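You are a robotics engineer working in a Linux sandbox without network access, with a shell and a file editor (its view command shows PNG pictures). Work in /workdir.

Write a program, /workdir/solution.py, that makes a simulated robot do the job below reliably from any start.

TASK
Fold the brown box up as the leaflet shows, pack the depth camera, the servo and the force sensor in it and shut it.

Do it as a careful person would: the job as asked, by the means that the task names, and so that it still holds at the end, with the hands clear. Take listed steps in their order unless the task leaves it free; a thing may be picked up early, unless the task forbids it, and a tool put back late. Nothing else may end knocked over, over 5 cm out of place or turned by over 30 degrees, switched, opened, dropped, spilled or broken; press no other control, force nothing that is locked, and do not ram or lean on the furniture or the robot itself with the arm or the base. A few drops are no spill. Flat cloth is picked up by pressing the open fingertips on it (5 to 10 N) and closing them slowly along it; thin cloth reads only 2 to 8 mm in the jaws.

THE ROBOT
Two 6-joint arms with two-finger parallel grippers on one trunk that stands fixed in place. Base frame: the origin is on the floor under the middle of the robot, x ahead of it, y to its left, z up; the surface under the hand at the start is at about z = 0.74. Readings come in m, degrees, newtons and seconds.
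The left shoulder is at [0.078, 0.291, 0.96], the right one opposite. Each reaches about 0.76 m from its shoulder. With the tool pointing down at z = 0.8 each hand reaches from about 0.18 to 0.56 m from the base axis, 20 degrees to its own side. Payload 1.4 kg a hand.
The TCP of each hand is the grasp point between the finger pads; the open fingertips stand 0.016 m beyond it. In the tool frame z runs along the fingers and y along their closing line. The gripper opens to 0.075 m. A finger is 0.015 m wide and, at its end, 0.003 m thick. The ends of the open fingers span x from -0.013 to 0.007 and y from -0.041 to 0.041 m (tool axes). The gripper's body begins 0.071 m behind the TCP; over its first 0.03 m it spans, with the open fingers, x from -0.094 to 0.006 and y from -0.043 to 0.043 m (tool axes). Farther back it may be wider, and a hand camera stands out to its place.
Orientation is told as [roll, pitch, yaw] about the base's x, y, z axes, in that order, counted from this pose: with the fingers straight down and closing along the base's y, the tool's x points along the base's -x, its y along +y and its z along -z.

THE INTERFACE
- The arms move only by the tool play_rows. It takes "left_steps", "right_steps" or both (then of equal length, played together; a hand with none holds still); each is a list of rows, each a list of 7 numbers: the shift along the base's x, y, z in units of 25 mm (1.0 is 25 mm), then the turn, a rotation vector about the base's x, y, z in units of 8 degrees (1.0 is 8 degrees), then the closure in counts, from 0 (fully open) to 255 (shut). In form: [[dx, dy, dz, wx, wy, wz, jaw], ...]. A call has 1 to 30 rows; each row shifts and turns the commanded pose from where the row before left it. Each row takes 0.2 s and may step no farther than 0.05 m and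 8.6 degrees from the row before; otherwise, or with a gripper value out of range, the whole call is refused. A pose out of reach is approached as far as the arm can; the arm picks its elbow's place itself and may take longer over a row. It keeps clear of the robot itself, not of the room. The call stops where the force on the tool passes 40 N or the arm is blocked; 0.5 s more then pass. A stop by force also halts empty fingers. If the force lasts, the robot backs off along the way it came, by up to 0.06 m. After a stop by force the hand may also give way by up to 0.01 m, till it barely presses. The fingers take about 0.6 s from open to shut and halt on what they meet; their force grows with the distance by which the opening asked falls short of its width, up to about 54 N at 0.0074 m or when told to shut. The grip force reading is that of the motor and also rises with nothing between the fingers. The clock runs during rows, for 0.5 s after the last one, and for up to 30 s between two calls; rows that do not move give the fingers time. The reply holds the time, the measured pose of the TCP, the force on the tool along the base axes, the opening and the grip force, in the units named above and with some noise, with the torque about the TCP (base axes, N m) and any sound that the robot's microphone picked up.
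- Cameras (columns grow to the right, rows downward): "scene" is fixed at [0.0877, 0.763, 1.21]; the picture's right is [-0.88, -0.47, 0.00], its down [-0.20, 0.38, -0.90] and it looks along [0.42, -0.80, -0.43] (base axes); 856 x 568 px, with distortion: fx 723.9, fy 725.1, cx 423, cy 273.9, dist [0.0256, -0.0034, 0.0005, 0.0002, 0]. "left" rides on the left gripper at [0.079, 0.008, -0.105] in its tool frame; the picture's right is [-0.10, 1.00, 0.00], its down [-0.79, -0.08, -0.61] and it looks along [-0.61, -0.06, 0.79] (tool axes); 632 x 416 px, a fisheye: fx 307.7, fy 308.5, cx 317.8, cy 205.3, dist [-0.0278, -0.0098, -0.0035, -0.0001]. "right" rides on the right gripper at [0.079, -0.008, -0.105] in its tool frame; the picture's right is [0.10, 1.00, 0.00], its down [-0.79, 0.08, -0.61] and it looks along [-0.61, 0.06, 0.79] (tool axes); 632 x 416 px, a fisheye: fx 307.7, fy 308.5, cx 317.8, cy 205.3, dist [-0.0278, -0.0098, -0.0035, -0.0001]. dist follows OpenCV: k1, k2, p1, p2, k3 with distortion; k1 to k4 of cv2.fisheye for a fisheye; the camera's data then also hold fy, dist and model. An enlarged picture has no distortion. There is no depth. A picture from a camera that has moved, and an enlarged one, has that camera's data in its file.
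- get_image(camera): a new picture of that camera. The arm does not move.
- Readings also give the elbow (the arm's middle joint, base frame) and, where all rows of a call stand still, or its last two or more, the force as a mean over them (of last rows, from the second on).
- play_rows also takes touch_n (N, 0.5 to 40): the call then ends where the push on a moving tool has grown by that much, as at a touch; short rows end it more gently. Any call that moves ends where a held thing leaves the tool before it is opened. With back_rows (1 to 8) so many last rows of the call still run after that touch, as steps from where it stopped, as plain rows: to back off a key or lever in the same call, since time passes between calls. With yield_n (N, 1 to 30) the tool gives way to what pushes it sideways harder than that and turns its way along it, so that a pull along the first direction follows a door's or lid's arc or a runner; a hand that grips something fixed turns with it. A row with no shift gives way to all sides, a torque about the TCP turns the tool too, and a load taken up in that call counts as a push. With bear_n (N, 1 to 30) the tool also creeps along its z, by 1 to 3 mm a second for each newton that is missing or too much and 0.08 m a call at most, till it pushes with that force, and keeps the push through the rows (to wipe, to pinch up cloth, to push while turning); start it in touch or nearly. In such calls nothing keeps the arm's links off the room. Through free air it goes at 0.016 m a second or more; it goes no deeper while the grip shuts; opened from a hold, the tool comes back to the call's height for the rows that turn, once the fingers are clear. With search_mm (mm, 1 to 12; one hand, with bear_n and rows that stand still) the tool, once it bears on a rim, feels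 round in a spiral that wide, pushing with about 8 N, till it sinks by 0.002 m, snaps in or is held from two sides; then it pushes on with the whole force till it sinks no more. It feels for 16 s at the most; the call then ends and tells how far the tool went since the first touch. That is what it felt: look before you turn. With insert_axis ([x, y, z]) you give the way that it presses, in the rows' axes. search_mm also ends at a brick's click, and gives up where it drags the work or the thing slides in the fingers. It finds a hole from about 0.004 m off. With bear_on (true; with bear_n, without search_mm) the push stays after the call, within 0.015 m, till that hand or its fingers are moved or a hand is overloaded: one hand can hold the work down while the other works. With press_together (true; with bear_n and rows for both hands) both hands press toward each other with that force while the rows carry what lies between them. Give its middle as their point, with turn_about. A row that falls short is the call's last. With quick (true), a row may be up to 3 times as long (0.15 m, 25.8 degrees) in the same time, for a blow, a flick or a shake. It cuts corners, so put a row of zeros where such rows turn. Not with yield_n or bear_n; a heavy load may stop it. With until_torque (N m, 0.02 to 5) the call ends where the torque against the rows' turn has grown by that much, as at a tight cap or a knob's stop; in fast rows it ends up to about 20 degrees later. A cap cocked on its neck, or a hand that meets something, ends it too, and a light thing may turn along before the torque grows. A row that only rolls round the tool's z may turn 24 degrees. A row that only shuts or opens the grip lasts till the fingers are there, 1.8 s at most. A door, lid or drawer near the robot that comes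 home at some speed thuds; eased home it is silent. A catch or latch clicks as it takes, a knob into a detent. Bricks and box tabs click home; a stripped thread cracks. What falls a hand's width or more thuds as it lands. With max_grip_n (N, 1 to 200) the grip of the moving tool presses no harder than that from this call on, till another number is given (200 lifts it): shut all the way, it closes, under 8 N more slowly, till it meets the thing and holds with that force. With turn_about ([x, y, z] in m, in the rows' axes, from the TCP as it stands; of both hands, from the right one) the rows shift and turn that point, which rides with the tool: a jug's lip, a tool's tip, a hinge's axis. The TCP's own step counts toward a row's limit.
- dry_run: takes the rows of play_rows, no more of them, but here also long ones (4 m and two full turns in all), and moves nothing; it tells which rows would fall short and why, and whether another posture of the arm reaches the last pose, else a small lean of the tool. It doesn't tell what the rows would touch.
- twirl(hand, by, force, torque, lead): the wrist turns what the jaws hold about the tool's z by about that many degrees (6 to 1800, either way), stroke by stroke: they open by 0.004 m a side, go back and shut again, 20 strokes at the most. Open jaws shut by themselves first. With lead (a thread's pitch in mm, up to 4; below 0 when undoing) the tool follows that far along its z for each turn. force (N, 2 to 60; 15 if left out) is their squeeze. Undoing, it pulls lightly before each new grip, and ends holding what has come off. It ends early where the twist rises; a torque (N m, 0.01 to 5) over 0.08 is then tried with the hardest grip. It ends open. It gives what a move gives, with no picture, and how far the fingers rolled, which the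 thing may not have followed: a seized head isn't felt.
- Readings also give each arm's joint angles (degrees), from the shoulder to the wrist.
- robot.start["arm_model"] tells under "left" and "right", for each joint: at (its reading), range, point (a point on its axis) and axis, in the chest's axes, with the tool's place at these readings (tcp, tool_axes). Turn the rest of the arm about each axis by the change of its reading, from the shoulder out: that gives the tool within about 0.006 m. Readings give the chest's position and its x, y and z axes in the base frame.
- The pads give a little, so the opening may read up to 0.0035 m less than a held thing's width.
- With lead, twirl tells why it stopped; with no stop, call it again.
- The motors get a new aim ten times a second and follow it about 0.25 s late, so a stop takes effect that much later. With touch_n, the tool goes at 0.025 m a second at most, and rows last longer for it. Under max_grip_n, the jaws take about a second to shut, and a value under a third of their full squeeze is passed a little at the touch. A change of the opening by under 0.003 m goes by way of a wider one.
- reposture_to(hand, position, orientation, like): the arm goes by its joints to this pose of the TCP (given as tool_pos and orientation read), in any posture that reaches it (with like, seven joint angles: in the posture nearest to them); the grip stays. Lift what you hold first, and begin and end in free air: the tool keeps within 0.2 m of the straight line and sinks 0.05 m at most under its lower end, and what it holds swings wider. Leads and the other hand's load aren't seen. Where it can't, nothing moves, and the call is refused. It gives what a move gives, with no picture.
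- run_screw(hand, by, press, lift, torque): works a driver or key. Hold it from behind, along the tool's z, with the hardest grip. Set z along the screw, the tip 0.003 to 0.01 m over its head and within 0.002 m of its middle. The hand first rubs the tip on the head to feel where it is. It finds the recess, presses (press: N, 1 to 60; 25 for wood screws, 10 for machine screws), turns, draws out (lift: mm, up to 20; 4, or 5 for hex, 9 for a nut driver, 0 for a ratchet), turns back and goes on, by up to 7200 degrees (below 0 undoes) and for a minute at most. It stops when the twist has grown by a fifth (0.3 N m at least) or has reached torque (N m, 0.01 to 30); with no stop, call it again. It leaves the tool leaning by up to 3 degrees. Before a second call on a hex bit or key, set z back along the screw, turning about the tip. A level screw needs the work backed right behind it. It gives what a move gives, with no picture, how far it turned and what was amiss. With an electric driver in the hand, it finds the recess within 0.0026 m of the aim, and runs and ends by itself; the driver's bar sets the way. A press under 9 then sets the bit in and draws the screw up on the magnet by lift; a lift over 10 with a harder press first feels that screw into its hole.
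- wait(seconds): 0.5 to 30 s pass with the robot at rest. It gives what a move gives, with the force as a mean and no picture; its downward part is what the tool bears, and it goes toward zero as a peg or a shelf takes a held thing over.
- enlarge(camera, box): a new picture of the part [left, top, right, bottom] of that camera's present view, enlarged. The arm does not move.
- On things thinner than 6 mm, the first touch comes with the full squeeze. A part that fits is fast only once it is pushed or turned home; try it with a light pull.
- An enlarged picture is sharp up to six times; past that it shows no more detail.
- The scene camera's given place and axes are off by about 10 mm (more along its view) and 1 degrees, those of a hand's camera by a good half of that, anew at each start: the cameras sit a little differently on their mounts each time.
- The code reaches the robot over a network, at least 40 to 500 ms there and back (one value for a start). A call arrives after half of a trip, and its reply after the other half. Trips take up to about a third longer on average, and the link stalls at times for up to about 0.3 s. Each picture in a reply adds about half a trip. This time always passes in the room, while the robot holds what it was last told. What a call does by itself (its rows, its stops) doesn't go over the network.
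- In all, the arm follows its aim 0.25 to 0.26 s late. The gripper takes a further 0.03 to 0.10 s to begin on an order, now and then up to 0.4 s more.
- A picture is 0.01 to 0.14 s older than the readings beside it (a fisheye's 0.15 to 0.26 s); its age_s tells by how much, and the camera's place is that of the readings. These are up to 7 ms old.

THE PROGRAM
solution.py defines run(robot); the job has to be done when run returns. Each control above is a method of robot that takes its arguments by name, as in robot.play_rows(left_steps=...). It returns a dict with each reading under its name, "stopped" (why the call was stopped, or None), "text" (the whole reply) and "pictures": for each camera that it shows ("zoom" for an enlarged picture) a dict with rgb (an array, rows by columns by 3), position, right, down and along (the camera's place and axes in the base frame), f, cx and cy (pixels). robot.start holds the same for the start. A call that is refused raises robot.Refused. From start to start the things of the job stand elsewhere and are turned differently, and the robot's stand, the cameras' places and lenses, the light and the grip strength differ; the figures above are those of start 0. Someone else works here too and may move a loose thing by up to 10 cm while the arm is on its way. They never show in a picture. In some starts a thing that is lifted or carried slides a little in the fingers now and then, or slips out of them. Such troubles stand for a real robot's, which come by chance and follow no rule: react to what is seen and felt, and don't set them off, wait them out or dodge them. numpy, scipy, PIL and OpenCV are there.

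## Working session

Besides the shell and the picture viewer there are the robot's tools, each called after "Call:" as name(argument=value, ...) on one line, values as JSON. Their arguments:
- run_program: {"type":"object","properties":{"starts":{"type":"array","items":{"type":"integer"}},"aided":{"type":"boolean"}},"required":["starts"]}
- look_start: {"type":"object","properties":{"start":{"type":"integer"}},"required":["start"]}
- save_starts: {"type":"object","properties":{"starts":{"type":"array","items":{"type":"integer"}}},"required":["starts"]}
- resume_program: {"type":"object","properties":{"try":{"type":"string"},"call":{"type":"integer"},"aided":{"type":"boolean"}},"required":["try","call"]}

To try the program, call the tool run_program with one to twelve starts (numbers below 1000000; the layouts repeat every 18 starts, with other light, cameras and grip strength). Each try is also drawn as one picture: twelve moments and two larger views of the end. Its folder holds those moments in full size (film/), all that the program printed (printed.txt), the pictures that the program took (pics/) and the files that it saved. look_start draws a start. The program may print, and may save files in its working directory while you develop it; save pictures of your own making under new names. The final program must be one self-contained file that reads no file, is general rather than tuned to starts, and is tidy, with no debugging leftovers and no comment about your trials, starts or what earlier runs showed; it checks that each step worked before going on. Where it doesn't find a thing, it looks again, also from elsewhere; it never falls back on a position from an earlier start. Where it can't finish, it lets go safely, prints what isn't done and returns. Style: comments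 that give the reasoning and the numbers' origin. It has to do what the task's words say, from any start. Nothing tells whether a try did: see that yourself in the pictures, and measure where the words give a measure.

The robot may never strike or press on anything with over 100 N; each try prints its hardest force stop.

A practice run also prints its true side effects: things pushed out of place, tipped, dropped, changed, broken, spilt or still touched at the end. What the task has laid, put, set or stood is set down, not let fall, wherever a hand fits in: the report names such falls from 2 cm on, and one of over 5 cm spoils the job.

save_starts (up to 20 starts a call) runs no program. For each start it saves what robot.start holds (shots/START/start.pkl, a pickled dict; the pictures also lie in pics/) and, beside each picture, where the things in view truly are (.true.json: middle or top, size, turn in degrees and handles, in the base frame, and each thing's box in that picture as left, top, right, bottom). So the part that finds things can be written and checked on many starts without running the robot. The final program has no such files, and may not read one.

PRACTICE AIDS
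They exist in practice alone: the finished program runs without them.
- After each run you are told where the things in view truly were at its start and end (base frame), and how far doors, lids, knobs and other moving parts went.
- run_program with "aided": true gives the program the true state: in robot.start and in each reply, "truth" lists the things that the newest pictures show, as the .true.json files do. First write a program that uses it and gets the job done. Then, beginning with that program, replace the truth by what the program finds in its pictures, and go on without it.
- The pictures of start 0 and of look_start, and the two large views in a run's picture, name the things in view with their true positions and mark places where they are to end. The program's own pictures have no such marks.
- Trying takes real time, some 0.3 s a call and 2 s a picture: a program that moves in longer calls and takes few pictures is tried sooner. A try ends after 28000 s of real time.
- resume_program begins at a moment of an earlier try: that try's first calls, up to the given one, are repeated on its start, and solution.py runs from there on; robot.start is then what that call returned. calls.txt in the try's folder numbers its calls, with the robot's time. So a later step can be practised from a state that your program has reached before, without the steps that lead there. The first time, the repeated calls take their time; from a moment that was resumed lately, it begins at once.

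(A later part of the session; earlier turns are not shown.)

```bash
cd /workdir && cat src/a_geom.py src/b_box.py
```

```text
import cv2
import numpy as np
from scipy.spatial.transform import Rotation

TABLE = 0.74                      # height of the table top, as the task gives it
MM = 0.001
X, Y, Z = np.eye(3)
DOWN = np.diag([-1.0, 1.0, -1.0])  # the tool's axes at orientation [0, 0, 0]
TIP = 0.016                       # the fingertips stand this far beyond the TCP
OPEN = 75.0                       # widest opening, mm


def rot(vec):
    """Rotation matrix of a rotation vector in radians."""
    return cv2.Rodrigues(np.asarray(vec, float))[0]


def turn(axis, degrees):
    return rot(np.asarray(axis, float) * np.radians(degrees))


def rotvec(matrix):
    return Rotation.from_matrix(matrix).as_rotvec()


def norm(vec):
    return np.linalg.norm(vec, axis=-1)


def unit(vec):
    vec = np.asarray(vec, float)
    return vec / (norm(vec)[..., None] + 1e-12)


def dot(a, b):
    return (a * b).sum(-1)


def cross(a, b):
    """np.cross without its overhead, which would dominate the kinematics."""
    a, b = np.asarray(a), np.asarray(b)
    return a[..., [1, 2, 0]] * b[..., [2, 0, 1]] - a[..., [2, 0, 1]] * b[..., [1, 2, 0]]


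def spins(axes, points):
    """Twists (6 x n: velocity of the origin, then spin) of turns about axes through points."""
    return np.hstack([cross(points, axes), axes]).T


def shifts(ways):
    """Twists (6 x n) of shifts along ways."""
    return np.hstack([ways, np.zeros_like(ways)]).T


def inside(polygon, points):
    """Which 2-D points lie in the polygon (even-odd rule)."""
    a, b = polygon, np.roll(polygon, -1, 0)
    x, y = points[..., 0, None], points[..., 1, None]
    at = a[:, 0] + (y - a[:, 1]) * (b[:, 0] - a[:, 0]) / (b[:, 1] - a[:, 1] + 1e-15)
    return (((a[:, 1] > y) != (b[:, 1] > y)) & (x < at)).sum(-1) % 2 == 1


def sample(image, pixels):
    """Bilinear values of an image at pixels (..., 2)."""
    if len(pixels) == 0:
        return np.zeros(pixels.shape[:-1] + image.shape[2:])
    flat = np.float32(pixels).reshape(len(pixels), -1, 2)
    out = cv2.remap(image, flat, None, cv2.INTER_LINEAR, borderMode=cv2.BORDER_CONSTANT)
    return out.reshape(pixels.shape[:-1] + image.shape[2:])


class Lens:
    """Maps between a camera's own axes and its pixels."""

    def __init__(self, picture):
        self.f = np.array([picture['f'], picture.get('fy', picture['f'])])
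        self.c = np.array([picture['cx'], picture['cy']])
        self.fisheye = picture.get('model') == 'fisheye'
        dist = list(picture.get('dist', [0] * 5))
        # The tangential terms of the scene camera are below a tenth of a pixel.
        self.k = dist[:4] if self.fisheye else [dist[0], dist[1], dist[4], 0]

    def stretch(self, r):
        k, s = self.k, r * r
        return 1 + s * (k[0] + s * (k[1] + s * (k[2] + s * k[3])))

    def pixels(self, points):
        side = norm(points[..., :2]) + 1e-12
        angle = np.minimum(np.arctan2(side, points[..., 2]), 1.4 if self.fisheye else 1.0)
        r = angle if self.fisheye else np.tan(angle)
        return self.c + self.f * points[..., :2] * (r * self.stretch(r) / side)[..., None]

    def rays(self, pixels):
        off = (pixels - self.c) / self.f
        seen = r = np.minimum(norm(off), 1.15)
        for _ in range(8):
            r = seen / self.stretch(r)
        angle = (r if self.fisheye else np.arctan(r))[..., None]
        return np.concatenate([unit(off) * np.sin(angle), np.cos(angle)], -1)


class Chain:
    """An arm's kinematics from robot.start['arm_model'], and a model of their errors.

    The errors are 6 joint offsets, 6 of the arm's foot, the sag of 5 joints for each metre
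    of the gripper's lever, and 6 of the camera's mount. USUAL and SPREAD are their size for
    this make of arm; their values are found anew from pictures of the blank.
    """

    JOINTS = [0, 1, 3, 4, 5, 6]    # the third of the seven readings is no joint
    USUAL = np.r_[0, 0.003, 0.003, 0, 0, 0, 0, 0, -0.002, 0.002, -0.015, 0, 0.019, 0.008, 0.04, 0.03, 0.01, [0] * 6]
    SPREAD = np.r_[0.014, 0.006, 0.006, [0.035] * 3, 0.01, 0.002, 0.003, 0.003, 0.004, 0.003,
                   0.006, 0.008, 0.02, 0.025, 0.02, [0.006] * 3, [0.009] * 3]

    def __init__(self, model, chest):
        self.at = np.radians(model['at'])[self.JOINTS]
        self.range = np.radians(model['range'])[self.JOINTS]
        self.point = np.array(model['point'])[self.JOINTS] + chest
        self.axis = unit(np.array(model['axis'])[self.JOINTS])
        self.tcp = np.array(model['tcp']) + chest
        self.axes = Rotation.from_matrix(np.array(model['tool_axes']).T).as_matrix()

    def forward(self, q):
        """TCP, tool axes, joint axes and joint points as the readings would tell them."""
        R, t, axes, points = np.eye(3), np.zeros(3), [], []
        for axis, point, angle in zip(self.axis, self.point, q - self.at):
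            axes.append(R @ axis)
            points.append(R @ point + t)
            R = R @ rot(axis * angle)
            t = points[-1] - R @ point
        return R @ self.tcp + t, R @ self.axes, np.array(axes), np.array(points)

    @staticmethod
    def levers(p, R, axes, points):
        """The lever of the gripper's weight about each joint."""
        return cross(p + R @ [-0.035, 0, -0.1] - points, axes)[:, 2]

    def true(self, q, err):
        """The same as forward, with the errors put in."""
        sag = self.levers(*self.forward(q)) * np.r_[0, err[12:17]]
        p, R, axes, points = self.forward(q + err[:6] + sag)
        foot = rot(err[9:12])
        return points[0] + foot @ (p - points[0]) + err[6:9], foot @ R, axes, points

    def solve(self, p, R, q, err=None):
        """Joint angles near q for a pose: a read one, or with err a true one. None if there are none."""
        weight = np.array([1, 1, 1, 0.2, 0.2, 0.2])
        for _ in range(40):
            p1, R1, axes, points = self.forward(q) if err is None else self.true(q, err)
            miss = np.r_[p - p1, cv2.Rodrigues(R @ R1.T)[0][:, 0]] * weight
            if np.abs(miss).max() < 2e-5:
                return q
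            J = np.hstack([cross(axes, p1 - points), axes]).T * weight[:, None]
            step = np.linalg.solve(J.T @ J + 1e-5 * np.eye(6), J.T @ miss)
            q = q + step * min(1, 0.4 / np.abs(step).max())
        return None

    def margin(self, q):
        """Degrees left to the nearest joint limit."""
        if q is None:
            return -90.0
        return np.degrees(min((q - self.range[:, 0]).min(), (self.range[:, 1] - q).min()))

    def ease(self, q):
        """The same, but a nearly straight elbow counts as a limit too: there the arm neither
        follows its command nor reckons its force well."""
        return self.margin(q) if q is None else min(self.margin(q), (np.degrees(q[2]) - 35) / 2)


# ---------------------------------------------------------------- the blank
# Measured in mm on pictures of the flat blank. u runs across the box, v from its front
# wall to its lid, and the origin is on the table under the middle of the base.
CARD = 3.0


def mirrored(half):
    return half + [(-u, v) for u, v in reversed(half)]


def blank_panels():
    """name: (parent, a point of the crease, the way out from the crease, outline)."""
    panels = {
        'base': (None, (0, 0), (0, 1), mirrored([(91.6, -69.1), (91.6, 69.1)])),
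        'front': ('base', (0, -69.1), (0, -1), mirrored([(92.6, -114.1), (92.6, -69.1)])),
        'top': ('front', (0, -114.1), (0, -1), mirrored([(88.6, -120.8), (88.6, -114.1)])),
        'inner': ('top', (0, -120.8), (0, -1), mirrored(
            [(33, -163.6), (34.5, -166.7), (65.5, -166.7), (67, -163.6), (85.5, -163.6), (88.6, -120.8)])),
        'back': ('base', (0, 69.1), (0, 1), mirrored([(91.3, 69.1), (91.3, 114.1)])),
        'lid': ('back', (0, 114.1), (0, 1), mirrored([(87.0, 114.1), (87.0, 242.1)])),
        'flap': ('lid', (0, 242.1), (0, 1), mirrored([(82, 242.1), (70.5, 278.8)])),
    }
    paired = {
        'side': ('base', (91.6, 0), (1, 0), [(91.6, -66.5), (136.6, -66.5), (136.6, 66.5), (91.6, 66.5)]),
        'front ear': ('side', (114.5, -65.7), (0, -1),
                      [(94.5, -124.3), (124.4, -124.3), (134.4, -104.4), (134.4, -65.7), (94.5, -65.7)]),
        'back ear': ('side', (114.5, 65.7), (0, 1),
                     [(94.5, 65.7), (134.4, 65.7), (134.4, 98.4), (124.4, 118.3), (94.5, 118.3)]),
        'wing': ('lid', (87.0, 190), (1, 0),
                 [(87.0, 121), (94, 122.5), (101.8, 127.3), (109.4, 135.6), (117, 147.7),
                  (123.8, 161.6), (123.8, 221.3), (87.0, 235.5)]),
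    }
    for name, (parent, at, out, outline) in paired.items():
        for s in (1, -1):
            panels[name, s] = ((parent, s) if parent in paired else parent, (s * at[0], at[1]),
                               (s * out[0], out[1]), [(s * u, v) for u, v in outline[::s]])
    return panels


class Panel:
    """A stiff piece of the blank, in m and in the flat blank's axes."""

    def __init__(self, index, parent, at, out, outline):
        self.index, self.parent = index, parent
        self.at = np.array([*at, CARD / 2]) * MM
        self.out = np.array([*out, 0.0])
        self.axis = cross(self.out, Z)             # folding turns about this axis
        self.outline = np.array(outline) * MM       # anticlockwise
        self.length = ((self.outline - self.at[:2]) @ self.out[:2]).max() / MM
        self.line = [index] + (parent.line if parent else [])


PANELS = {}
for _name, (_parent, *_rest) in blank_panels().items():
    PANELS[_name] = Panel(len(PANELS), PANELS.get(_parent), *_rest)
SLOT = [(32, -64.9), (32, -60), (68.5, -60), (68.5, -64.9)]


def blank_edges(step=4 * MM):
    """Points along all cuts and creases: place, way out of the panel, panel, and whether it is a cut."""
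    rows = []
    loops = [(panel, panel.outline) for panel in PANELS.values()]
    loops += [(PANELS['base'], np.array([(s * u, v) for u, v in SLOT[::s]]) * MM) for s in (1, -1)]
    for panel, loop in loops:
        for a, b in zip(loop, np.roll(loop, -1, 0)):
            count, out = int(norm(b - a) / step), unit([b[1] - a[1], a[0] - b[0]])
            for k in range(count if count > 1 else 0):
                at = a + (b - a) * (k + 0.5) / count
                beside = [other for other in PANELS.values() if inside(other.outline, at + 0.3 * MM * out)]
                if not any(other.parent is panel for other in beside):
                    rows.append([*at, CARD / 2 * MM, *out, 0, panel.index, panel.parent not in beside])
    rows = np.array(rows)
    return rows[:, :3], rows[:, 3:6], rows[:, 6].astype(int), rows[:, 7] > 0


def blank_rims(step=20 * MM):
    """The panels' outlines in pieces short enough to be drawn straight in a fisheye's picture."""
    rows = np.array([[*at, CARD / 2 * MM, panel.index] for panel in PANELS.values()
                     for a, b in zip(panel.outline, np.roll(panel.outline, -1, 0))
                     for at in np.linspace(a, b, int(norm(b - a) / step) + 1, endpoint=False)])
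    return rows[:, :3], rows[:, 3].astype(int)


EDGE_AT, EDGE_OUT, EDGE_PANEL, EDGE_CUT = blank_edges()
EDGE_PARENT = np.array([(panel.parent or panel).index for panel in PANELS.values()])[EDGE_PANEL]
RIM_AT, RIM_PANEL = blank_rims()
HANGS_ON = np.array([[k in panel.line for k in range(1, len(PANELS))] for panel in PANELS.values()])


class Shape:
    """The box in one state: x, y, lift, two tilts, yaw, then each crease's angle (radians)."""

    def __init__(self, state):
        self.state = state
        self.angle = np.degrees(np.r_[0, state[6:]])
        R, t = [rot([state[3], state[4], 0]) @ rot(Z * state[5])], [state[:3] + Z * TABLE]
        for panel in list(PANELS.values())[1:]:
            k = panel.parent.index
            R.append(R[k] @ rot(panel.axis * state[5 + panel.index]))
            t.append(t[k] + (R[k] - R[-1]) @ panel.at)
        self.R, self.t = np.array(R), np.array(t)

    def point(self, name, flat):
        """Where a panel's point, given in mm on the flat blank, now is."""
        k = PANELS[name].index
        return np.asarray(flat, float) * MM @ self.R[k].T + self.t[k]

    def local(self, point, name='base'):
        k = PANELS[name].index
        return (point - self.t[k]) @ self.R[k] / MM

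    def twists(self):
        panels = list(PANELS.values())[1:]
        axes = np.array([self.R[p.index] @ p.axis for p in panels])
        points = np.array([self.R[p.index] @ p.at + self.t[p.index] for p in panels])
        return np.hstack([shifts(np.eye(3)), spins(np.eye(3), self.t[0]), spins(axes, points)])

    def hides(self, eye, points, own):
        """Which points (on the panels own) lie behind another panel."""
        hidden = np.zeros(len(points), bool)
        for panel in PANELS.values():
            k = panel.index
            e, p = (eye - self.t[k]) @ self.R[k], (points - self.t[k]) @ self.R[k]
            for level in (0.2 * MM, (CARD - 0.2) * MM):
                part = (level - e[2]) / (p[:, 2] - e[2] + 1e-12)
                test = np.flatnonzero((part > 0) & (part < 1) & (own != k) & ~hidden)
                hidden[test] = inside(panel.outline, e[:2] + part[test, None] * (p[test] - e)[:, :2])
        return hidden

    def edges(self, eye):
        """The edge points as an eye sees them: the rim of the face that it sees, the far rim
        of the cut (the same where the cut is turned away), the way out, the way along, and
        whether it is an edge at all: a crease is round and shows only as a skyline."""
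        R = self.R[EDGE_PANEL]
        mid = np.einsum('nij,nj->ni', R, EDGE_AT) + self.t[EDGE_PANEL]
        out, up = np.einsum('nij,nj->ni', R, EDGE_OUT), R[:, :, 2]
        along = cross(up, out)
        across = unit(cross(along, eye - mid))
        across *= np.sign(dot(across, out))[:, None]
        skyline = dot(across, np.einsum('nij,nj->ni', self.R[EDGE_PARENT], EDGE_OUT)) < 0
        face = np.where(EDGE_CUT[:, None], np.sign(dot(eye - mid, up))[:, None] * up, across) * CARD / 2 * MM
        shows = EDGE_CUT & (dot(eye - mid, out) > 0)
        return mid + face, np.where(shows[:, None], mid - face, mid + face), out, along, EDGE_CUT | skyline
```

```bash
cd /workdir && cat src/c_track.py src/d_room.py
```

```text
# ---------------------------------------------------------------- seeing
APEXES = np.array([[4.7, -39.8, 16], [4.7, 39.8, 16]]) * MM    # the open fingers' corners, tool axes


def tint(pictures):
    """A camera's colour cast. The white table is the bluest large thing that it sees."""
    rgb = np.float32([picture['rgb'][::4, ::4] for picture in pictures]).reshape(-1, 3)
    rgb = rgb[rgb.max(1) < 245]
    white = np.median(rgb[rgb[:, 2] >= np.percentile(rgb[:, 2], 85)], 0)
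    return white / white.mean()


def brownness(rgb):
    """Card gives about 0.2 in any light, the table and the fingers about 0."""
    return (rgb[..., 0] - rgb[..., 2]) / (rgb.sum(-1) + 20)


def square(size):
    return np.ones((size, size), np.uint8)


class View:
    """A picture of a hand's camera, with the arm's joints at that time."""

    def __init__(self, eye, picture, q, cast):
        self.eye, self.q, self.lens = eye, q, Lens(picture)
        self.rgb = rgb = cv2.GaussianBlur(np.float32(picture['rgb']), (0, 0), 0.6) / np.float32(cast)
        soft = cv2.GaussianBlur(rgb, (0, 0), 1.0)
        card = (brownness(soft) > 0.1) & (soft[..., 1] > 0.55 * soft[..., 0]) & (soft[..., 0] > 20)
        level = max(np.percentile(np.r_[0, soft[..., 0][card]], 70), 0.6 * np.percentile(soft, 95))
        # Hands hide what lies behind them, so nothing is concluded where the picture is dark grey.
        dark = np.uint8(~card & (soft.max(2) < 0.56 * level))
        dark = cv2.dilate(cv2.morphologyEx(dark, cv2.MORPH_OPEN, square(5)), square(7), borderValue=1)
        self.free = np.float32(1 - dark)
        self.card = (2 * np.float32(card) - 1) * self.free      # 1 card, -1 something else, 0 hidden


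def edge_scores(view, at, normal, band, offsets, cut):
    """How well each edge's picture, shifted along its normal by each offset, is explained
    by: card, then a dark cut of band pixels, then anything else."""
    if len(at) == 0:
        return np.zeros((0, len(offsets)))
    blur = max(1.0, 0.8 * (offsets[1] - offsets[0]))
    s = -3 * blur + np.linspace(0, 1, 12) * (band[:, None] + 6 * blur)
    card = 0.5 - 0.5 * np.tanh(0.85 * s / blur)
    beyond = 0.5 + 0.5 * np.tanh(0.85 * (s - band[:, None]) / blur)
    model = card + np.where(cut, 0.4, 1.0)[:, None] * (1 - card - beyond)
    basis = np.linalg.qr(np.stack([model, beyond], -1))[0]
    along = s[:, None, :, None] + offsets[None, :, None, None]
    pixels = at[:, None, None] + normal[:, None, None] * along
    seen = sample(view.rgb, pixels).astype(float)
    mean = seen.mean(2)
    gain = ((basis.transpose(0, 2, 1)[:, None] @ seen) ** 2).sum((2, 3)) / 12 - (mean ** 2).sum(-1)
    is_card = np.clip((brownness(seen[:, :, :2].mean(2)) - 0.06) / 0.05, 0, 1)
    return np.sqrt(np.maximum(gain, 0)) / (norm(mean) + 30) * is_card * sample(view.free, pixels[:, :, 8])


def finger_apex(bright, near):
    """The pixel of a fingertip, in the brightest of many pictures: only the hand stays dark."""
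    left, top, zoom = int(near[0]) - 45, int(near[1]) - 40, 4
    patch = cv2.resize(bright[top:top + 100, left:left + 90], None, fx=zoom, fy=zoom)
    level = (np.percentile(patch[-20 * zoom:], 10) + np.median(patch[:50 * zoom])) / 2
    labels = cv2.connectedComponents(np.uint8(patch < level))[1]
    rows, cols = np.nonzero(labels == np.bincount(labels[-1], minlength=2)[1:].argmax() + 1)
    tip = np.array([cols[rows < rows.min() + 3 * zoom].mean(), rows.min()])
    return (tip + 0.5) / zoom - 0.5 + [left, top]


class Tracker:
    """One iterated Kalman filter for both arms' errors and the box's state."""

    ARM = len(Chain.SPREAD)
    BOX = slice(2 * ARM, 2 * ARM + 5 + len(PANELS))
    PLACE = BOX.start + np.array([0, 1, 5])
    JITTER = np.r_[[0.5 * MM] * 3, [0.002] * 3]     # what the error model leaves unexplained

    def __init__(self, chains, mounts):
        self.chains, self.mounts, self.unhidden = chains, mounts, {}
        self.x = np.r_[Chain.USUAL, Chain.USUAL, np.zeros(11 + len(PANELS))]
        self.cov = np.diag(np.r_[Chain.SPREAD, Chain.SPREAD, [1e-4] * (5 + len(PANELS)), self.JITTER] ** 2)

    def arm_slice(self, eye):
        return slice(eye * self.ARM, (eye + 1) * self.ARM)

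    def errors(self, eye):
        return self.x[self.arm_slice(eye)]

    def shape(self):
        return Shape(self.x[self.BOX].copy())

    def reset(self, index, value, spread):
        self.x[index] = value
        self.cov[index, :] = self.cov[:, index] = 0
        self.cov[index, index] = np.square(spread)

    def crease(self, name):
        return self.BOX.start + 5 + PANELS[name].index

    def spread(self, name):
        """How unsure a crease's angle is, in degrees."""
        return np.degrees(np.sqrt(self.cov[self.crease(name), self.crease(name)]))

    def guess(self, name, angle, spread):
        self.reset(self.crease(name), np.radians(angle), np.radians(spread))

    def loosen(self):
        """Since the last look the box may have been moved, and its bent creases may have crept."""
        self.reset(self.PLACE, self.x[self.PLACE], [0.02, 0.02, 0.1])
        creases = np.arange(self.BOX.start + 6, self.BOX.stop)
        self.cov[creases, creases] += (0.02 * (np.abs(self.x[creases]) > 0.02)) ** 2

    def camera(self, view, x=None):
        """The camera's true place and axes, and its twist for each entry of the state."""
        x = self.x if x is None else x
        err, chain = x[self.arm_slice(view.eye)], self.chains[view.eye]
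        p, R, axes, points = chain.true(view.q, err)
        at, facing = self.mounts[view.eye]
        R = rot(x[-3:]) @ R
        place = p + x[-6:-3] + R @ (at + err[17:20])
        twists = np.zeros((6, len(x)))
        twists[:, self.arm_slice(view.eye)] = np.hstack([
            spins(axes, points), shifts(np.eye(3)), spins(np.eye(3), points[0]),
            (spins(axes, points) * chain.levers(p, R, axes, points))[:, 1:], shifts(R.T), spins(R.T, place)])
        twists[:, -6:] = np.hstack([shifts(np.eye(3)), spins(np.eye(3), p)])
        return place, R @ rot(err[20:23]) @ facing, twists

    def correct(self, H, miss, noise):
        """A plain Kalman step for measurements that differ by miss from what was expected."""
        gain = self.cov @ H.T @ np.linalg.inv(H @ self.cov @ H.T + np.eye(len(miss)) * noise ** 2)
        self.x += gain @ miss
        self.cov -= gain @ H @ self.cov
        self.cov = (self.cov + self.cov.T) / 2

    def see_fingers(self, views):
        """Ties a camera to its hand by where its views show the open fingertips."""
        eye, lens, bright = views[0].eye, views[0].lens, np.max([view.rgb.max(2) for view in views], 0)
        self.unhidden[eye] = np.float32(cv2.erode(np.uint8(bright > 0.55 * np.percentile(bright, 75)), square(9)))
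        at, facing = self.mounts[eye]
        mount = np.arange(17, 23) + eye * self.ARM

        def apexes(err):
            return lens.pixels((APEXES - at - err[:3]) @ rot(err[3:]) @ facing).ravel()

        now = apexes(self.x[mount])
        H = np.zeros((4, len(self.x)))
        H[:, mount] = np.array([apexes(self.x[mount] + 1e-5 * way) - now for way in np.eye(6)]).T / 1e-5
        self.correct(H, np.r_[finger_apex(bright, now[:2]), finger_apex(bright, now[2:])] - now, 0.7)

    @staticmethod
    def silhouette(view, state):
        place, axes = view.camera
        shape, drawn = Shape(state), np.zeros(view.card.shape, np.uint8)
        points = np.einsum('nij,nj->ni', shape.R[RIM_PANEL], RIM_AT) + shape.t[RIM_PANEL]
        pixels = np.int32(view.lens.pixels((points - place) @ axes) * 4)
        for loop in np.split(pixels, np.flatnonzero(np.diff(RIM_PANEL)) + 1):
            cv2.fillPoly(drawn, [loop], 1, shift=2)
        return drawn

    def overlap(self, view, state):
        """How well the box's silhouette in a state covers the card in the view, in pixels."""
        drawn = self.silhouette(view, state)
        return cv2.mean(view.card, drawn)[0] * cv2.countNonZero(drawn)

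    def slide(self, view, x, first):
        """Moves the box over the table, in steps from first down, till its silhouette fits."""
        x = x.copy()
        view.camera = self.camera(view, x)[:2]
        state, best = x[self.BOX], self.overlap(view, x[self.BOX])
        way = Shape(state).R[0][:2, 0]
        # Shifts, and turns about the front wall, the base and the lid.
        moves = np.array([[1, 0, 0], [0, 1, 0], [0.7, 0.7, 0], [0.7, -0.7, 0]] + [[*way * k, 6] for k in (-0.7, 0, 1)])
        while first > 1.5 * MM:
            tries = np.tile(state, (2 * len(moves), 1))
            tries[:, [0, 1, 5]] += np.vstack([moves, -moves]) * first
            scores = [self.overlap(view, tried) for tried in tries]
            if max(scores) > best + 30:
                state[:], best = tries[np.argmax(scores)], max(scores)
            else:
                first /= 2
        return x

    def expect(self, view, x, panels=None):
        """The edges that the view should show in state x, and how they move with the state."""
        place, axes, twists = self.camera(view, x)
        shape = Shape(x[self.BOX])
        rim, far, out, along, use = shape.edges(place)

        def pixels(points):
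            return view.lens.pixels((points - place) @ axes)

        use &= sample(view.free, pixels(rim)) > 0.99
        keep = np.flatnonzero(use if panels is None else use & panels[EDGE_PANEL])
        nearer = rim[keep] + np.where(EDGE_CUT[keep, None], -out[keep], 4 * unit(place - rim[keep])) * MM
        keep = keep[~shape.hides(place, nearer, EDGE_PANEL[keep])]
        rim, far, out, along = rim[keep], far[keep], out[keep], along[keep]
        at = pixels(rim)
        slope = np.stack([pixels(rim + 1e-5 * way) - at for way in np.eye(3)], -1) / 1e-5
        normal = unit(np.einsum('nij,nj->ni', slope, along))[:, ::-1] * [1, -1]
        pull = np.einsum('ni,nij->nj', normal, slope)
        sign = np.sign((pull * out).sum(1))[:, None]
        normal, pull = normal * sign, pull * sign
        band = np.abs(dot(pull, far - rim))
        # A panel seen edge-on shows only its cut: then whichever side has card counts as its face.
        beyond = at + normal * band[:, None]
        swap = ((dot(out, unit(cross(cross(along, place - rim), along))) > 0.98)
                & (sample(view.card, beyond + 3 * normal) > sample(view.card, at - 3 * normal)))[:, None]
        at, normal, pull = np.where(swap, beyond, at), np.where(swap, -normal, normal), np.where(swap, -pull, pull)
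        wrench = np.hstack([pull, cross(rim, pull)])
        H = -wrench @ twists
        H[:, self.BOX] = wrench @ shape.twists() * np.c_[np.ones((len(keep), 6)), HANGS_ON[EDGE_PANEL[keep]]]
        return keep, at, normal, band, H

    def scan(self, view, x, name):
        """Tries a crease's angle over the whole range that is in doubt."""
        x, k = x.copy(), self.crease(name)
        view.camera = self.camera(view, x)[:2]
        spread, scores = np.sqrt(self.cov[k, k]), []
        angles = self.x[k] + np.arange(-3 * spread, 3 * spread, np.radians(2))
        angles = angles[(angles > -0.3) & (angles < 2.4)]
        for x[k] in angles:
            keep, at, normal, band, _ = self.expect(view, x, HANGS_ON[:, PANELS[name].index - 1])
            edges = edge_scores(view, at, normal, band, np.arange(-1.5, 1.6, 1), EDGE_CUT[keep]).max(1)
            crowd = np.exp(-(norm(at[:, None] - at) / 6) ** 2).sum(1)
            scores.append(((np.clip(edges / 0.12, 0, 1.5) - 0.35) / crowd).sum() + self.overlap(view, x[self.BOX]) / 60
                          - ((x[k] - self.x[k]) / spread) ** 2)
        x[k] = angles[np.argmax(scores)]
        return x

    def fit(self, view, x, reach, panels=None):
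        """Fits the state to the view's edges, sought within each reach (pixels) in turn.
        Gives the state, its covariance, the edges in view and which of them were found."""
        x, prior = x.copy(), np.linalg.inv(self.cov)
        for radius in reach:
            keep, at, normal, band, H = self.expect(view, x, panels)
            step = max(0.5, radius / 12)
            offsets = np.arange(-radius, radius + 0.01, step)
            score = edge_scores(view, at, normal, band, offsets, EDGE_CUT[keep])
            best = np.clip((score * (1 - 0.4 * (offsets / radius) ** 2)).argmax(1), 1, len(offsets) - 2)
            low, top, high = (score[np.arange(len(keep)), best + k] for k in (-1, 0, 1))
            miss = offsets[best] + step * np.clip(0.5 * (high - low) / np.maximum(2 * top - low - high, 1e-6), -1, 1)
            trust = np.clip((top - 0.02) / 0.06, 0, 1)
            # Neighbouring points err alike, so each counts for less than its own noise would allow.
            noise, change = max(2.0, radius / 2), np.zeros(len(x))
            for scale in (4, 2, 1, 1, 1):
                left = miss - H @ change
                weight = trust / (1 + (left / (scale * max(0.8, radius / 6))) ** 2) ** 2 / noise ** 2
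                info = prior + (H.T * weight) @ H
                change = np.linalg.solve(info, (H.T * weight) @ miss + prior @ (self.x - x))
            x += change
        view.camera = self.camera(view, x)[:2]
        outer = sample(self.silhouette(view, x[self.BOX]), at + normal * (band[:, None] + 4)) == 0
        return x, np.linalg.inv(info), keep, (np.abs(left) < 1.5) & (trust > 0.3), outer

    def follow(self, view):
        """Updates the state from a view. False, with nothing changed, if the view doesn't bear it out."""
        self.reset(np.arange(-6, 0), 0, self.JITTER)
        doubt = [name for name in list(PANELS)[1:] if self.spread(name) > 5]
        sure = ~HANGS_ON[:, [PANELS[name].index - 1 for name in doubt]].any(1)
        x = self.x
        for first in (16 * MM, 64 * MM):
            x = self.fit(view, self.slide(view, x, first), (14, 8, 5), sure)[0]
            for name in doubt:
                x = self.scan(view, x, name)
            x, cov, keep, found, outer = self.fit(view, x, (8, 5, 3, 3))
            self.last = x, keep, found, outer
            if found[outer].sum() > max(40, 0.7 * outer.sum()):
                self.x, self.cov = x, cov
                return True
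        return False


# ---------------------------------------------------------------- finding things on the table
def patch(x, y, half_x, half_y):
    """Points (m) that fill a rectangle given in mm."""
    return (np.mgrid[-half_x:half_x + 0.1:2, -half_y:half_y + 0.1:2].reshape(2, -1).T + [x, y]) * MM


def ring(radius):
    angles = np.linspace(0, 2 * np.pi, 48, endpoint=False)
    return np.c_[np.cos(angles), np.sin(angles)] * radius * MM


def frame(half_x, half_y):
    """Points along a rectangle's four sides, as many on each."""
    run, ends = np.tile(np.linspace(-0.7, 0.7, 12), 2), np.repeat([1, -1], 12)
    return np.vstack([np.c_[run, ends], np.c_[ends, run]]) * [half_x, half_y] * MM


# name: half its size in mm (the jaws close along the second), and its looks as
# (colour, height in mm, points, weight): where that colour should be, and where it should not.
THINGS = {
    'depth camera': ((44, 13), [('black', 19, patch(0, 0, 38, 7), 1), ('black', 19, frame(49, 19), -1),
                                ('black', 19, np.vstack([patch(x, 0, 5, 4) for x in (-52, 52)]), -1)]),
    'servo': ((27, 21), [('purple', 20, patch(0, 0, 18, 4), 0.7), ('purple', 20, frame(27, 13), -0.5),
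                         ('black', 20, np.vstack([patch(0, y, 18, 2) for y in (-13, 13)]), 0.3),
                         ('black', 20, frame(32, 27), -0.4)]),
    'force sensor': ((24, 24), [('red', 10, ring(21), 1), ('red', 10, ring(32), -0.7)]),
}
LEAFLET_LEAN = np.radians(30)      # the leaflet is an A3 sheet that leans back on a stand


def colour_mask(view, colour):
    soft = cv2.GaussianBlur(view.rgb, (0, 0), 1.0)
    r, g, b = soft.transpose(2, 0, 1)
    if colour == 'red':
        red = cv2.morphologyEx(np.uint8(r > 1.65 * g + 8), cv2.MORPH_CLOSE, square(7))
        for rim in cv2.findContours(red, cv2.RETR_EXTERNAL, cv2.CHAIN_APPROX_SIMPLE)[0]:
            cv2.fillConvexPoly(red, cv2.convexHull(rim), 1)       # the ring and the plate in it
        return red
    if colour == 'purple':
        return (b > 1.2 * g + 6) & (r > 1.02 * g)
    return r < 0.5 * cv2.morphologyEx(r, cv2.MORPH_CLOSE, square(91))


class Map:
    """A grid of places over the table, onto which views are thrown at any height."""

    def __init__(self, tracker, views, middle=(0.52, 0), half=(0.42, 0.68), cell=4 * MM):
        self.views, self.cell = views, cell
        self.cameras = [tracker.camera(view)[:2] for view in views]
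        self.unhidden = [tracker.unhidden.get(view.eye) for view in views]
        lines = [np.arange(at - by, at + by, cell) for at, by in zip(middle, half)]
        self.places = np.stack(np.meshgrid(*lines, [TABLE], indexing='ij'), -1)[:, :, 0]

    def share(self, images, shown, height):
        """The images' mean on the level at a height (mm); near views count for more."""
        total, count = 0, 0.5
        for image, seen, view, (place, axes) in zip(images, shown, self.views, self.cameras):
            rays = (self.places + Z * height * MM - place) @ axes
            pixels, weight = view.lens.pixels(rays), norm(rays) ** -3
            total += weight * sample(np.float32(image * seen), pixels)
            count += weight * sample(seen, pixels)
        return np.float32(total / count)

    def card(self, height):
        return self.share([view.card for view in self.views], [view.free for view in self.views], height)

    def colour(self, colour, height):
        return self.share([colour_mask(view, colour) for view in self.views], self.unhidden, height)

    def match(self, parts, yaws):
        """The best score of a pattern of (map, points, weight), and its x, y and yaw."""
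        found = []
        for yaw in np.radians(yaws):
            score = 0
            for image, points, weight in parts:
                cells = np.rint(points @ rot(Z * yaw)[:2, :2].T / self.cell).astype(int)
                reach = np.abs(cells).max()
                kernel = np.zeros((2 * reach + 1,) * 2, np.float32)
                np.add.at(kernel, tuple(cells.T + reach), weight / len(points))
                score += cv2.filter2D(image, -1, kernel, borderType=cv2.BORDER_CONSTANT)
            score = cv2.GaussianBlur(score, (0, 0), 2 * MM / self.cell)
            found.append((score.max(), *self.places.reshape(-1, 3)[score.argmax(), :2], yaw))
        return max(found)[0], np.array(max(found)[1:])

    def find_box(self, state):
        """The place of the box, folded as in state, or None."""
        shape = Shape(np.r_[0, 0, -TABLE, 0, 0, 0, state[6:]])
        grid = np.mgrid[-140:140:7, -170:280:7, 0:1].reshape(3, -1).T
        points = np.vstack([shape.point(name, grid[inside(panel.outline, grid * MM)]) for name, panel in PANELS.items()])
        level = np.rint(points[:, 2] / 0.025) * 25
        score, place = self.match([(self.card(height), points[level == height, :2], np.mean(level == height))
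                                   for height in set(level)], range(0, 360, 4))
        return place if score > 0.4 else None

    def find_thing(self, name):
        """A thing's place, or None."""
        (long, wide), looks = THINGS[name]
        maps = {key: self.colour(*key) for key in {look[:2] for look in looks}}
        score, place = self.match([(maps[look[:2]], *look[2:]) for look in looks], range(0, 180 if long > wide else 1, 4))
        self.score = score
        return place if score > 0.35 else None

    def find_leaflet(self):
        """Points all over the leaflet, found by its four brown drawings and the paper beside them."""
        sin, cos = np.sin(LEAFLET_LEAN), np.cos(LEAFLET_LEAN)
        parts = []
        for up, brown, paper in ((40, (100, -100), (160, 50, -50, -150)), (70, (100, -100), (160, 30, -50, -150)),
                                 (145, (-151,), (-206, -101)), (223, (147,), (203, 98))):
            for spots, weight in ((brown, 1), (paper, -0.25)):
                points = np.vstack([patch(up * sin, across, 0, 18 * abs(weight)) for across in spots])
                parts.append((self.card(up * cos), points, weight * len(spots) / 9))
        score, (x, y, yaw) = self.match(parts, range(-70, 71, 3))
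        self.score = score
        up, across = np.mgrid[0:305:16j, -210:210:22j].reshape(2, -1) * MM
        points = np.c_[up * sin, across, up * cos] @ rot(Z * yaw).T + [x, y, TABLE]
        return points if score > 0.45 else points[:0]

    def find_edge(self):
        """The table's near edge, where the dark floor begins: its normal and its distance from the origin."""
        light = self.share([view.rgb[..., 0] / np.percentile(view.rgb, 95) for view in self.views], self.unhidden, 0)
        x, y, yaw = self.match([(light, patch(10 * s, 0, 2, 350), s) for s in (1, -1)], range(-60, 61))[1]
        inward = np.array([np.cos(yaw), np.sin(yaw)])
        return inward, inward @ [x, y]
```

```bash
cd /workdir && cat src/e_arm.py src/f_plan.py
```

```text
# ---------------------------------------------------------------- moving
class Trouble(Exception):
    """A step could not be done."""


class OutOfReach(Trouble):
    """No posture fits a plan."""


class Aim:
    """A true pose of the TCP, the opening in mm, and the force that the hand is to exert at a point."""

    def __init__(self, p, R, gap, force=(0, 0, 0), at=None, torque=(0, 0, 0)):
        self.p, self.R, self.gap = np.asarray(p, float), R, gap
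        self.force, self.torque = np.asarray(force, float), np.asarray(torque, float)
        self.at = self.p + R[:, 2] * TIP if at is None else at

    def moved(self, by):
        return Aim(self.p + by, self.R, self.gap, self.force, self.at + by, self.torque)

    def pushing(self, force):
        return Aim(self.p, self.R, self.gap, force, self.at, self.torque)

    def slack(self, gap=None):
        """The same pose with no force, and with another opening if one is given."""
        return Aim(self.p, self.R, self.gap if gap is None else gap, at=self.at)


def tip_aim(point, R, gap, finger=None, force=(0, 0, 0), torque=(0, 0, 0)):
    """Puts at point the middle between the fingertips, or the pad's end that lies toward finger."""
    side = 0 if finger is None else np.sign(R[:, 1] @ finger)
    return Aim(point - R @ [0, side * gap / 2 * MM, TIP], R, gap, force, point, torque)


class Arm:
    STIFFNESS = np.array([300, 380, 380, 15, 11, 11])     # of the joints, N m per radian

    def __init__(self, name, eye, tracker):
        self.name, self.eye, self.tracker, self.chain = name, eye, tracker, tracker.chains[eye]
        self.side = 1 - 2 * eye
        self.lead = np.zeros(6)        # by which the command must lead the joints in free air
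        self.boost = 0                 # N by which it must be told to press harder than is wanted
        self.pressing, self.spots = False, None     # whether it bears on the box, and where it pins it

    def read(self, reply):
        name = self.name
        self.read_p = np.array(reply[name + '_tool_pos'])
        self.read_R = Rotation.from_euler('xyz', reply[name + '_orientation'], degrees=True).as_matrix() @ DOWN
        joints = np.radians(reply[name + '_joint angles'])[Chain.JOINTS]
        q = self.chain.solve(self.read_p, self.read_R, joints)
        self.q = joints if q is None else q
        self.force = np.array(reply.get(name + '_mean force', reply[name + '_contact_force']))
        self.torque = np.array(reply[name + '_ft_torque'])
        self.gap, self.grip = reply[name + '_finger_gap'] / MM, reply[name + '_finger_force']

    def resync(self):
        """After a stop the robot goes on from where the hand is."""
        self.told_p, self.told_R, self.told_q = self.read_p, self.read_R, self.q

    def pose(self, q=None):
        return self.chain.true(self.q if q is None else q, self.tracker.errors(self.eye))[:2]

    def tip(self, finger=None):
        p, R = self.pose()
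        side = 0 if finger is None else np.sign(R[:, 1] @ finger)
        return p + R @ [0, side * self.gap / 2 * MM, TIP]

    def joints(self, aim, near=None):
        return self.chain.solve(aim.p, aim.R, self.q if near is None else near, self.tracker.errors(self.eye))

    def strain(self, q, aim):
        """How far the command must lead the soft joints for the hand to exert the aim's force."""
        axes, points = self.chain.forward(q)[2:]
        return (axes * (cross(aim.at - points, aim.force) + aim.torque)).sum(1) / self.STIFFNESS

    def rows(self, way, step, swing):
        """Rows through a way of (joint angles, opening)."""
        rows = []
        for q, gap in way:
            q = np.clip(q, *(self.chain.range + [0.005, -0.005]).T)
            p, R = self.chain.forward(q)[:2]
            shift, spin = p - self.told_p, np.degrees(rotvec(R @ self.told_R.T))
            count = int(max(norm(shift) / (step * MM), norm(spin) / swing)) + 1
            for k in range(1, count + 1):
                now = self.told_gap + (gap - self.told_gap) * k / count
                rows.append([*shift / count / 0.025, *spin / count / 8, np.clip(255 * (1 - now / OPEN), 0, 255)])
            self.told_p, self.told_R, self.told_q, self.told_gap = p, R, q, gap
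        return np.array(rows).tolist()


class Rig:
    """Both arms and their cameras."""

    def __init__(self, robot, start):
        self.robot, self.clicks, self.still = robot, 0, True
        names = ('left', 'right')
        self.tracker = Tracker([Chain(start['arm_model'][n], start['chest position']) for n in names], [])
        self.arms = [Arm(name, eye, self.tracker) for eye, name in enumerate(names)]
        self.take(start)
        for arm in self.arms:
            arm.resync()
            arm.told_gap = OPEN
            picture = start['pictures'][arm.name]
            axes = Rotation.from_matrix(np.transpose([picture[k] for k in ('right', 'down', 'along')]))
            self.tracker.mounts.append((arm.read_R.T @ (picture['position'] - arm.read_p),
                                        arm.read_R.T @ axes.as_matrix()))

    def take(self, reply):
        for arm in self.arms:
            arm.read(reply)
        self.clicks += reply.get('text', '').count('click')
        return reply

    def wait(self, seconds):
        self.take(self.robot.wait(seconds=seconds))
        self.still = True

    def rest(self):
        """The arm creeps on for a second after its last row, and a picture is 0.2 s old."""
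        if not self.still:
            self.wait(0.5)

    def play(self, ways, step=40, swing=8, **options):
        """Plays ways of joint angles for one or both arms. False if it was cut short."""
        rows = {arm: arm.rows(way, step, swing) for arm, way in ways.items()}
        count, self.still = max(map(len, rows.values())), False
        for own in rows.values():
            own += [[0] * 6 + own[-1][6:]] * (count - len(own))
        for first in range(0, count, 30):
            steps = {arm.name + '_steps': own[first:first + 30] for arm, own in rows.items()}
            reply = self.take(self.robot.play_rows(**steps, **options))
            if reply['stopped'] or 'out of reach' in reply['text']:
                for arm in ways:
                    arm.resync()
                return False
        return True

    def way(self, arm, aims):
        way, q = [], arm.q
        for aim in aims:
            q = arm.joints(aim, q)
            if arm.chain.margin(q) < -5:
                raise OutOfReach(f'the {arm.name} arm cannot reach its place')
            way.append((q + arm.strain(q, aim) + arm.lead, aim.gap))
        return way

    def move(self, arm, *aims, **options):
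        return self.play({arm: self.way(arm, aims)}, **options)

    def settle(self, arm, aim, within=1.5):
        """In free air: makes up for the joints' friction. A full correction would overshoot."""
        q = loose_joints(arm, aim, arm.q)
        for _ in range(3):
            self.rest()
            arm.lead = arm.lead + 0.7 * (arm.told_q - arm.q - arm.lead)
            if norm(arm.pose()[0] - aim.p) < within * MM:
                break
            self.play({arm: [(q + arm.lead, aim.gap)]})

    def jaws(self, arm, gap, **options):
        self.play({arm: [(arm.told_q, gap)]}, **options)

    def bear(self, arm, aim):
        """Presses down with the aim's force on whatever the fingertips meet there. Slack in the
        joints makes the height uncertain, so it is taken from the readings, as is the force.
        The fingertips must have met it before the force is put on, or they would slide off their place."""
        press, arm.boost = -aim.force[2], 0
        for _ in range(3):
            height = arm.pose()[0][2]
            if arm.force[2] > 5:
                break
            self.move(arm, aim.moved(Z * (height - aim.p[2] - 4 * MM)).pushing(aim.force / 10))
            if height - arm.pose()[0][2] < 1.5 * MM:
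                break
        for _ in range(3):
            height = arm.pose()[0][2]
            self.move(arm, aim.moved(Z * (height - aim.p[2])).pushing(aim.force - Z * arm.boost), step=8)
            if height - arm.pose()[0][2] < 2 * MM:
                arm.boost += np.clip(0.7 * (press - arm.force[2]), -6, 6)
            if arm.force[2] > 0.8 * press:
                break

    def picture(self, arm):
        return self.robot.get_image(camera=arm.name)['pictures'][arm.name]


# ---------------------------------------------------------------- choosing postures
def hand_distance(p, R, gap, points):
    """About how far (mm) points are from a hand. Its shape is taken from pictures of it."""
    x, y, z = ((points - p) @ R).T / MM
    back = TIP / MM - z                                  # counted from the fingertips
    beside = np.abs(y) - gap / 2                         # counted from the pads
    thick = np.interp(back, [0, 35, 52, 66], [3.5, 12, 22, 33])
    finger = np.max([-back, back - 88, x - 6, (-6 - back - x) * 0.7, -88 - x, -beside, (beside - thick) * 0.9], 0)
    rail = np.max([80 - back, back - 108, x - 6, -94 - x, np.abs(y) - 46], 0)
    motor = np.max([100 - back, back - 230, np.hypot(x + 46, y) - 32], 0)
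    camera = np.max([np.abs(back - 148) - 17, x - 104, -40 - x, np.abs(y) - 20], 0)
    return np.min([finger, rail, motor, camera], 0)


def hand_corners(p, R, gap):
    """The corners of a hand that can come lowest, other than the fingertips."""
    corners = [(x, s * y, 16 - back) for s in (1, -1) for x, y, back in (
        (6, gap / 2 + 33, 66), (-85, gap / 2 + 33, 66), (-50, gap / 2 + 15, 45), (104, 20, 148), (90, 20, 131))]
    return p + np.array(corners) * MM @ R.T


def facing(closing, camera=1, roll=0.0, pitch=0.0):
    """Tool axes: fingers down and closing along the level way closing, the camera to its left
    (1) or right (-1). pitch leans the hand toward its camera, roll then leans it toward closing."""
    x = camera * cross(Z, closing)
    R = np.transpose([x, cross(-Z, x), -Z])
    return turn(cross(Z, closing), roll) @ turn(cross(Z, x), pitch) @ R


def home_joints(arm, aim):
    """A first guess of the joint angles for an aim."""
    reach = aim.p - 0.17 * aim.R[:, 2] - 0.044 * aim.R[:, 0] - arm.chain.point[0]
    heading = np.arctan2(reach[1], reach[0])
    x = rot(-Z * heading) @ aim.R[:, 0]
    return np.array([-heading, 0.7, 1.1, 1.0, 1.57, np.arctan2(-x[1], -x[0] - 0.5 * x[2])])


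def arm_balls(arm, q):
    """Balls (middles, radii) that hold a hand, its camera and its forearm."""
    p, R, _, joints = arm.chain.forward(q)
    hand = np.array([(0, 8, 10), (-15, 35, 39), (-44, 90, 56), (-44, 150, 60), (88, 148, 22)]) * MM
    middles = [p + R @ [x, 0, TIP - back] for x, back, _ in hand] + [joints[4]]
    middles += [joints[3] + (joints[2] - joints[3]) * part for part in (0, 0.3, 0.6, 1)]
    return np.array(middles), np.r_[hand[:, 2], 0.058, 0.072, 0.05, 0.06, 0.06]


def apart(balls, others):
    return (norm(balls[0][:, None] - others[0]) - balls[1][:, None] - others[1]).min(initial=1) / MM


def off_trunk(p, R):
    """By how much (mm) the wrist and the camera keep out of the space that the robot guards round its trunk."""
    wrist, camera = p + R @ [-0.044, 0, -0.169], p + R @ [0.088, 0, -0.132]
    return min(wrist[0] - np.interp(wrist[2], [0.96, 1], [0.25, 0.19]), camera[0] - 0.16) / MM


def box_points(shape, skip=()):
    use = ~np.isin(EDGE_PANEL, [PANELS[name].index for name in skip if name in PANELS])
    return np.einsum('nij,nj->ni', shape.R[EDGE_PANEL[use]], EDGE_AT[use]) + shape.t[EDGE_PANEL[use]]


def thing_points(name, place):
    """Points round the top of a thing that lies at place (x, y, yaw)."""
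    long, wide = THINGS[name][0]
    rim = ring(long) if long == wide else np.clip(ring(60), [-long * MM, -wide * MM], [long * MM, wide * MM])
    return np.c_[rim, np.full(len(rim), 0.02)] @ rot(Z * place[2]).T + [*place[:2], TABLE]


class Crease:
    """Axes at a panel's crease, fixed to its parent: out from the crease, along it, and up."""

    def __init__(self, shape, name):
        panel = PANELS[name]
        R, t = shape.R[panel.parent.index], shape.t[panel.parent.index]
        self.at, self.out, self.up = R @ panel.at + t, R @ panel.out, R[:, 2]
        self.axis = R @ panel.axis
        self.angle, self.length = shape.angle[panel.index], panel.length

    def point(self, out, up, along=0.0):
        return self.at + (out * self.out + up * self.up + along * self.axis) * MM


def sind(degrees):
    return np.sin(np.radians(degrees))


def cosd(degrees):
    return np.cos(np.radians(degrees))


def loose_joints(arm, aim, near=None):
    """Joint angles for a pose in passing: where it is out of reach, the hand leans toward the arm's foot."""
    tip = aim.p + aim.R[:, 2] * TIP
    about = unit(cross(Z, arm.chain.point[0] - tip))
    for lean in range(0, 70, 5):
        R = turn(about, lean) @ aim.R
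        eased = Aim(tip - R[:, 2] * TIP, R, aim.gap)
        q = arm.joints(eased, home_joints(arm, eased) if near is None else near)
        if q is not None and q[2] > 0.6 and q[3] < arm.chain.range[3, 1] - 0.04:
            return np.clip(q, *(arm.chain.range + [0.03, -0.03]).T)
    raise Trouble(f'the {arm.name} arm cannot reach its place')


def joint_line(stops, gap):
    """A way straight through postures, in steps of 7 degrees at the most."""
    way = []
    for a, b in zip(stops, stops[1:]):
        way += [(q, gap) for q in np.linspace(a, b, int(np.abs(b - a).max() / 0.12) + 2)[1:]]
    return way


def leaning(arm, point, yaw, lean):
    """Tool axes for a hand over point: turned by yaw from its easiest bearing, and leaning toward its arm's foot."""
    home = unit((arm.chain.point[0] - point) * [1, 1, 0])
    return turn(cross(Z, home), lean) @ turn(Z, yaw) @ facing(cross(home, Z))


NO_BALLS = np.zeros((0, 3)), np.zeros(0)


class Action:
    """A plan with the arm and the settings that were chosen for it."""

    def __init__(self, arm, plan, settings, postures):
        self.arm, self.plan, self.settings, self.postures = arm, plan, settings, postures

    def aims(self, box):
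        return self.plan(box, *self.settings)

    def balls(self):
        middles, radii = zip(*[arm_balls(self.arm, q) for q in self.postures])
        return np.vstack(middles), np.hstack(radii)
```

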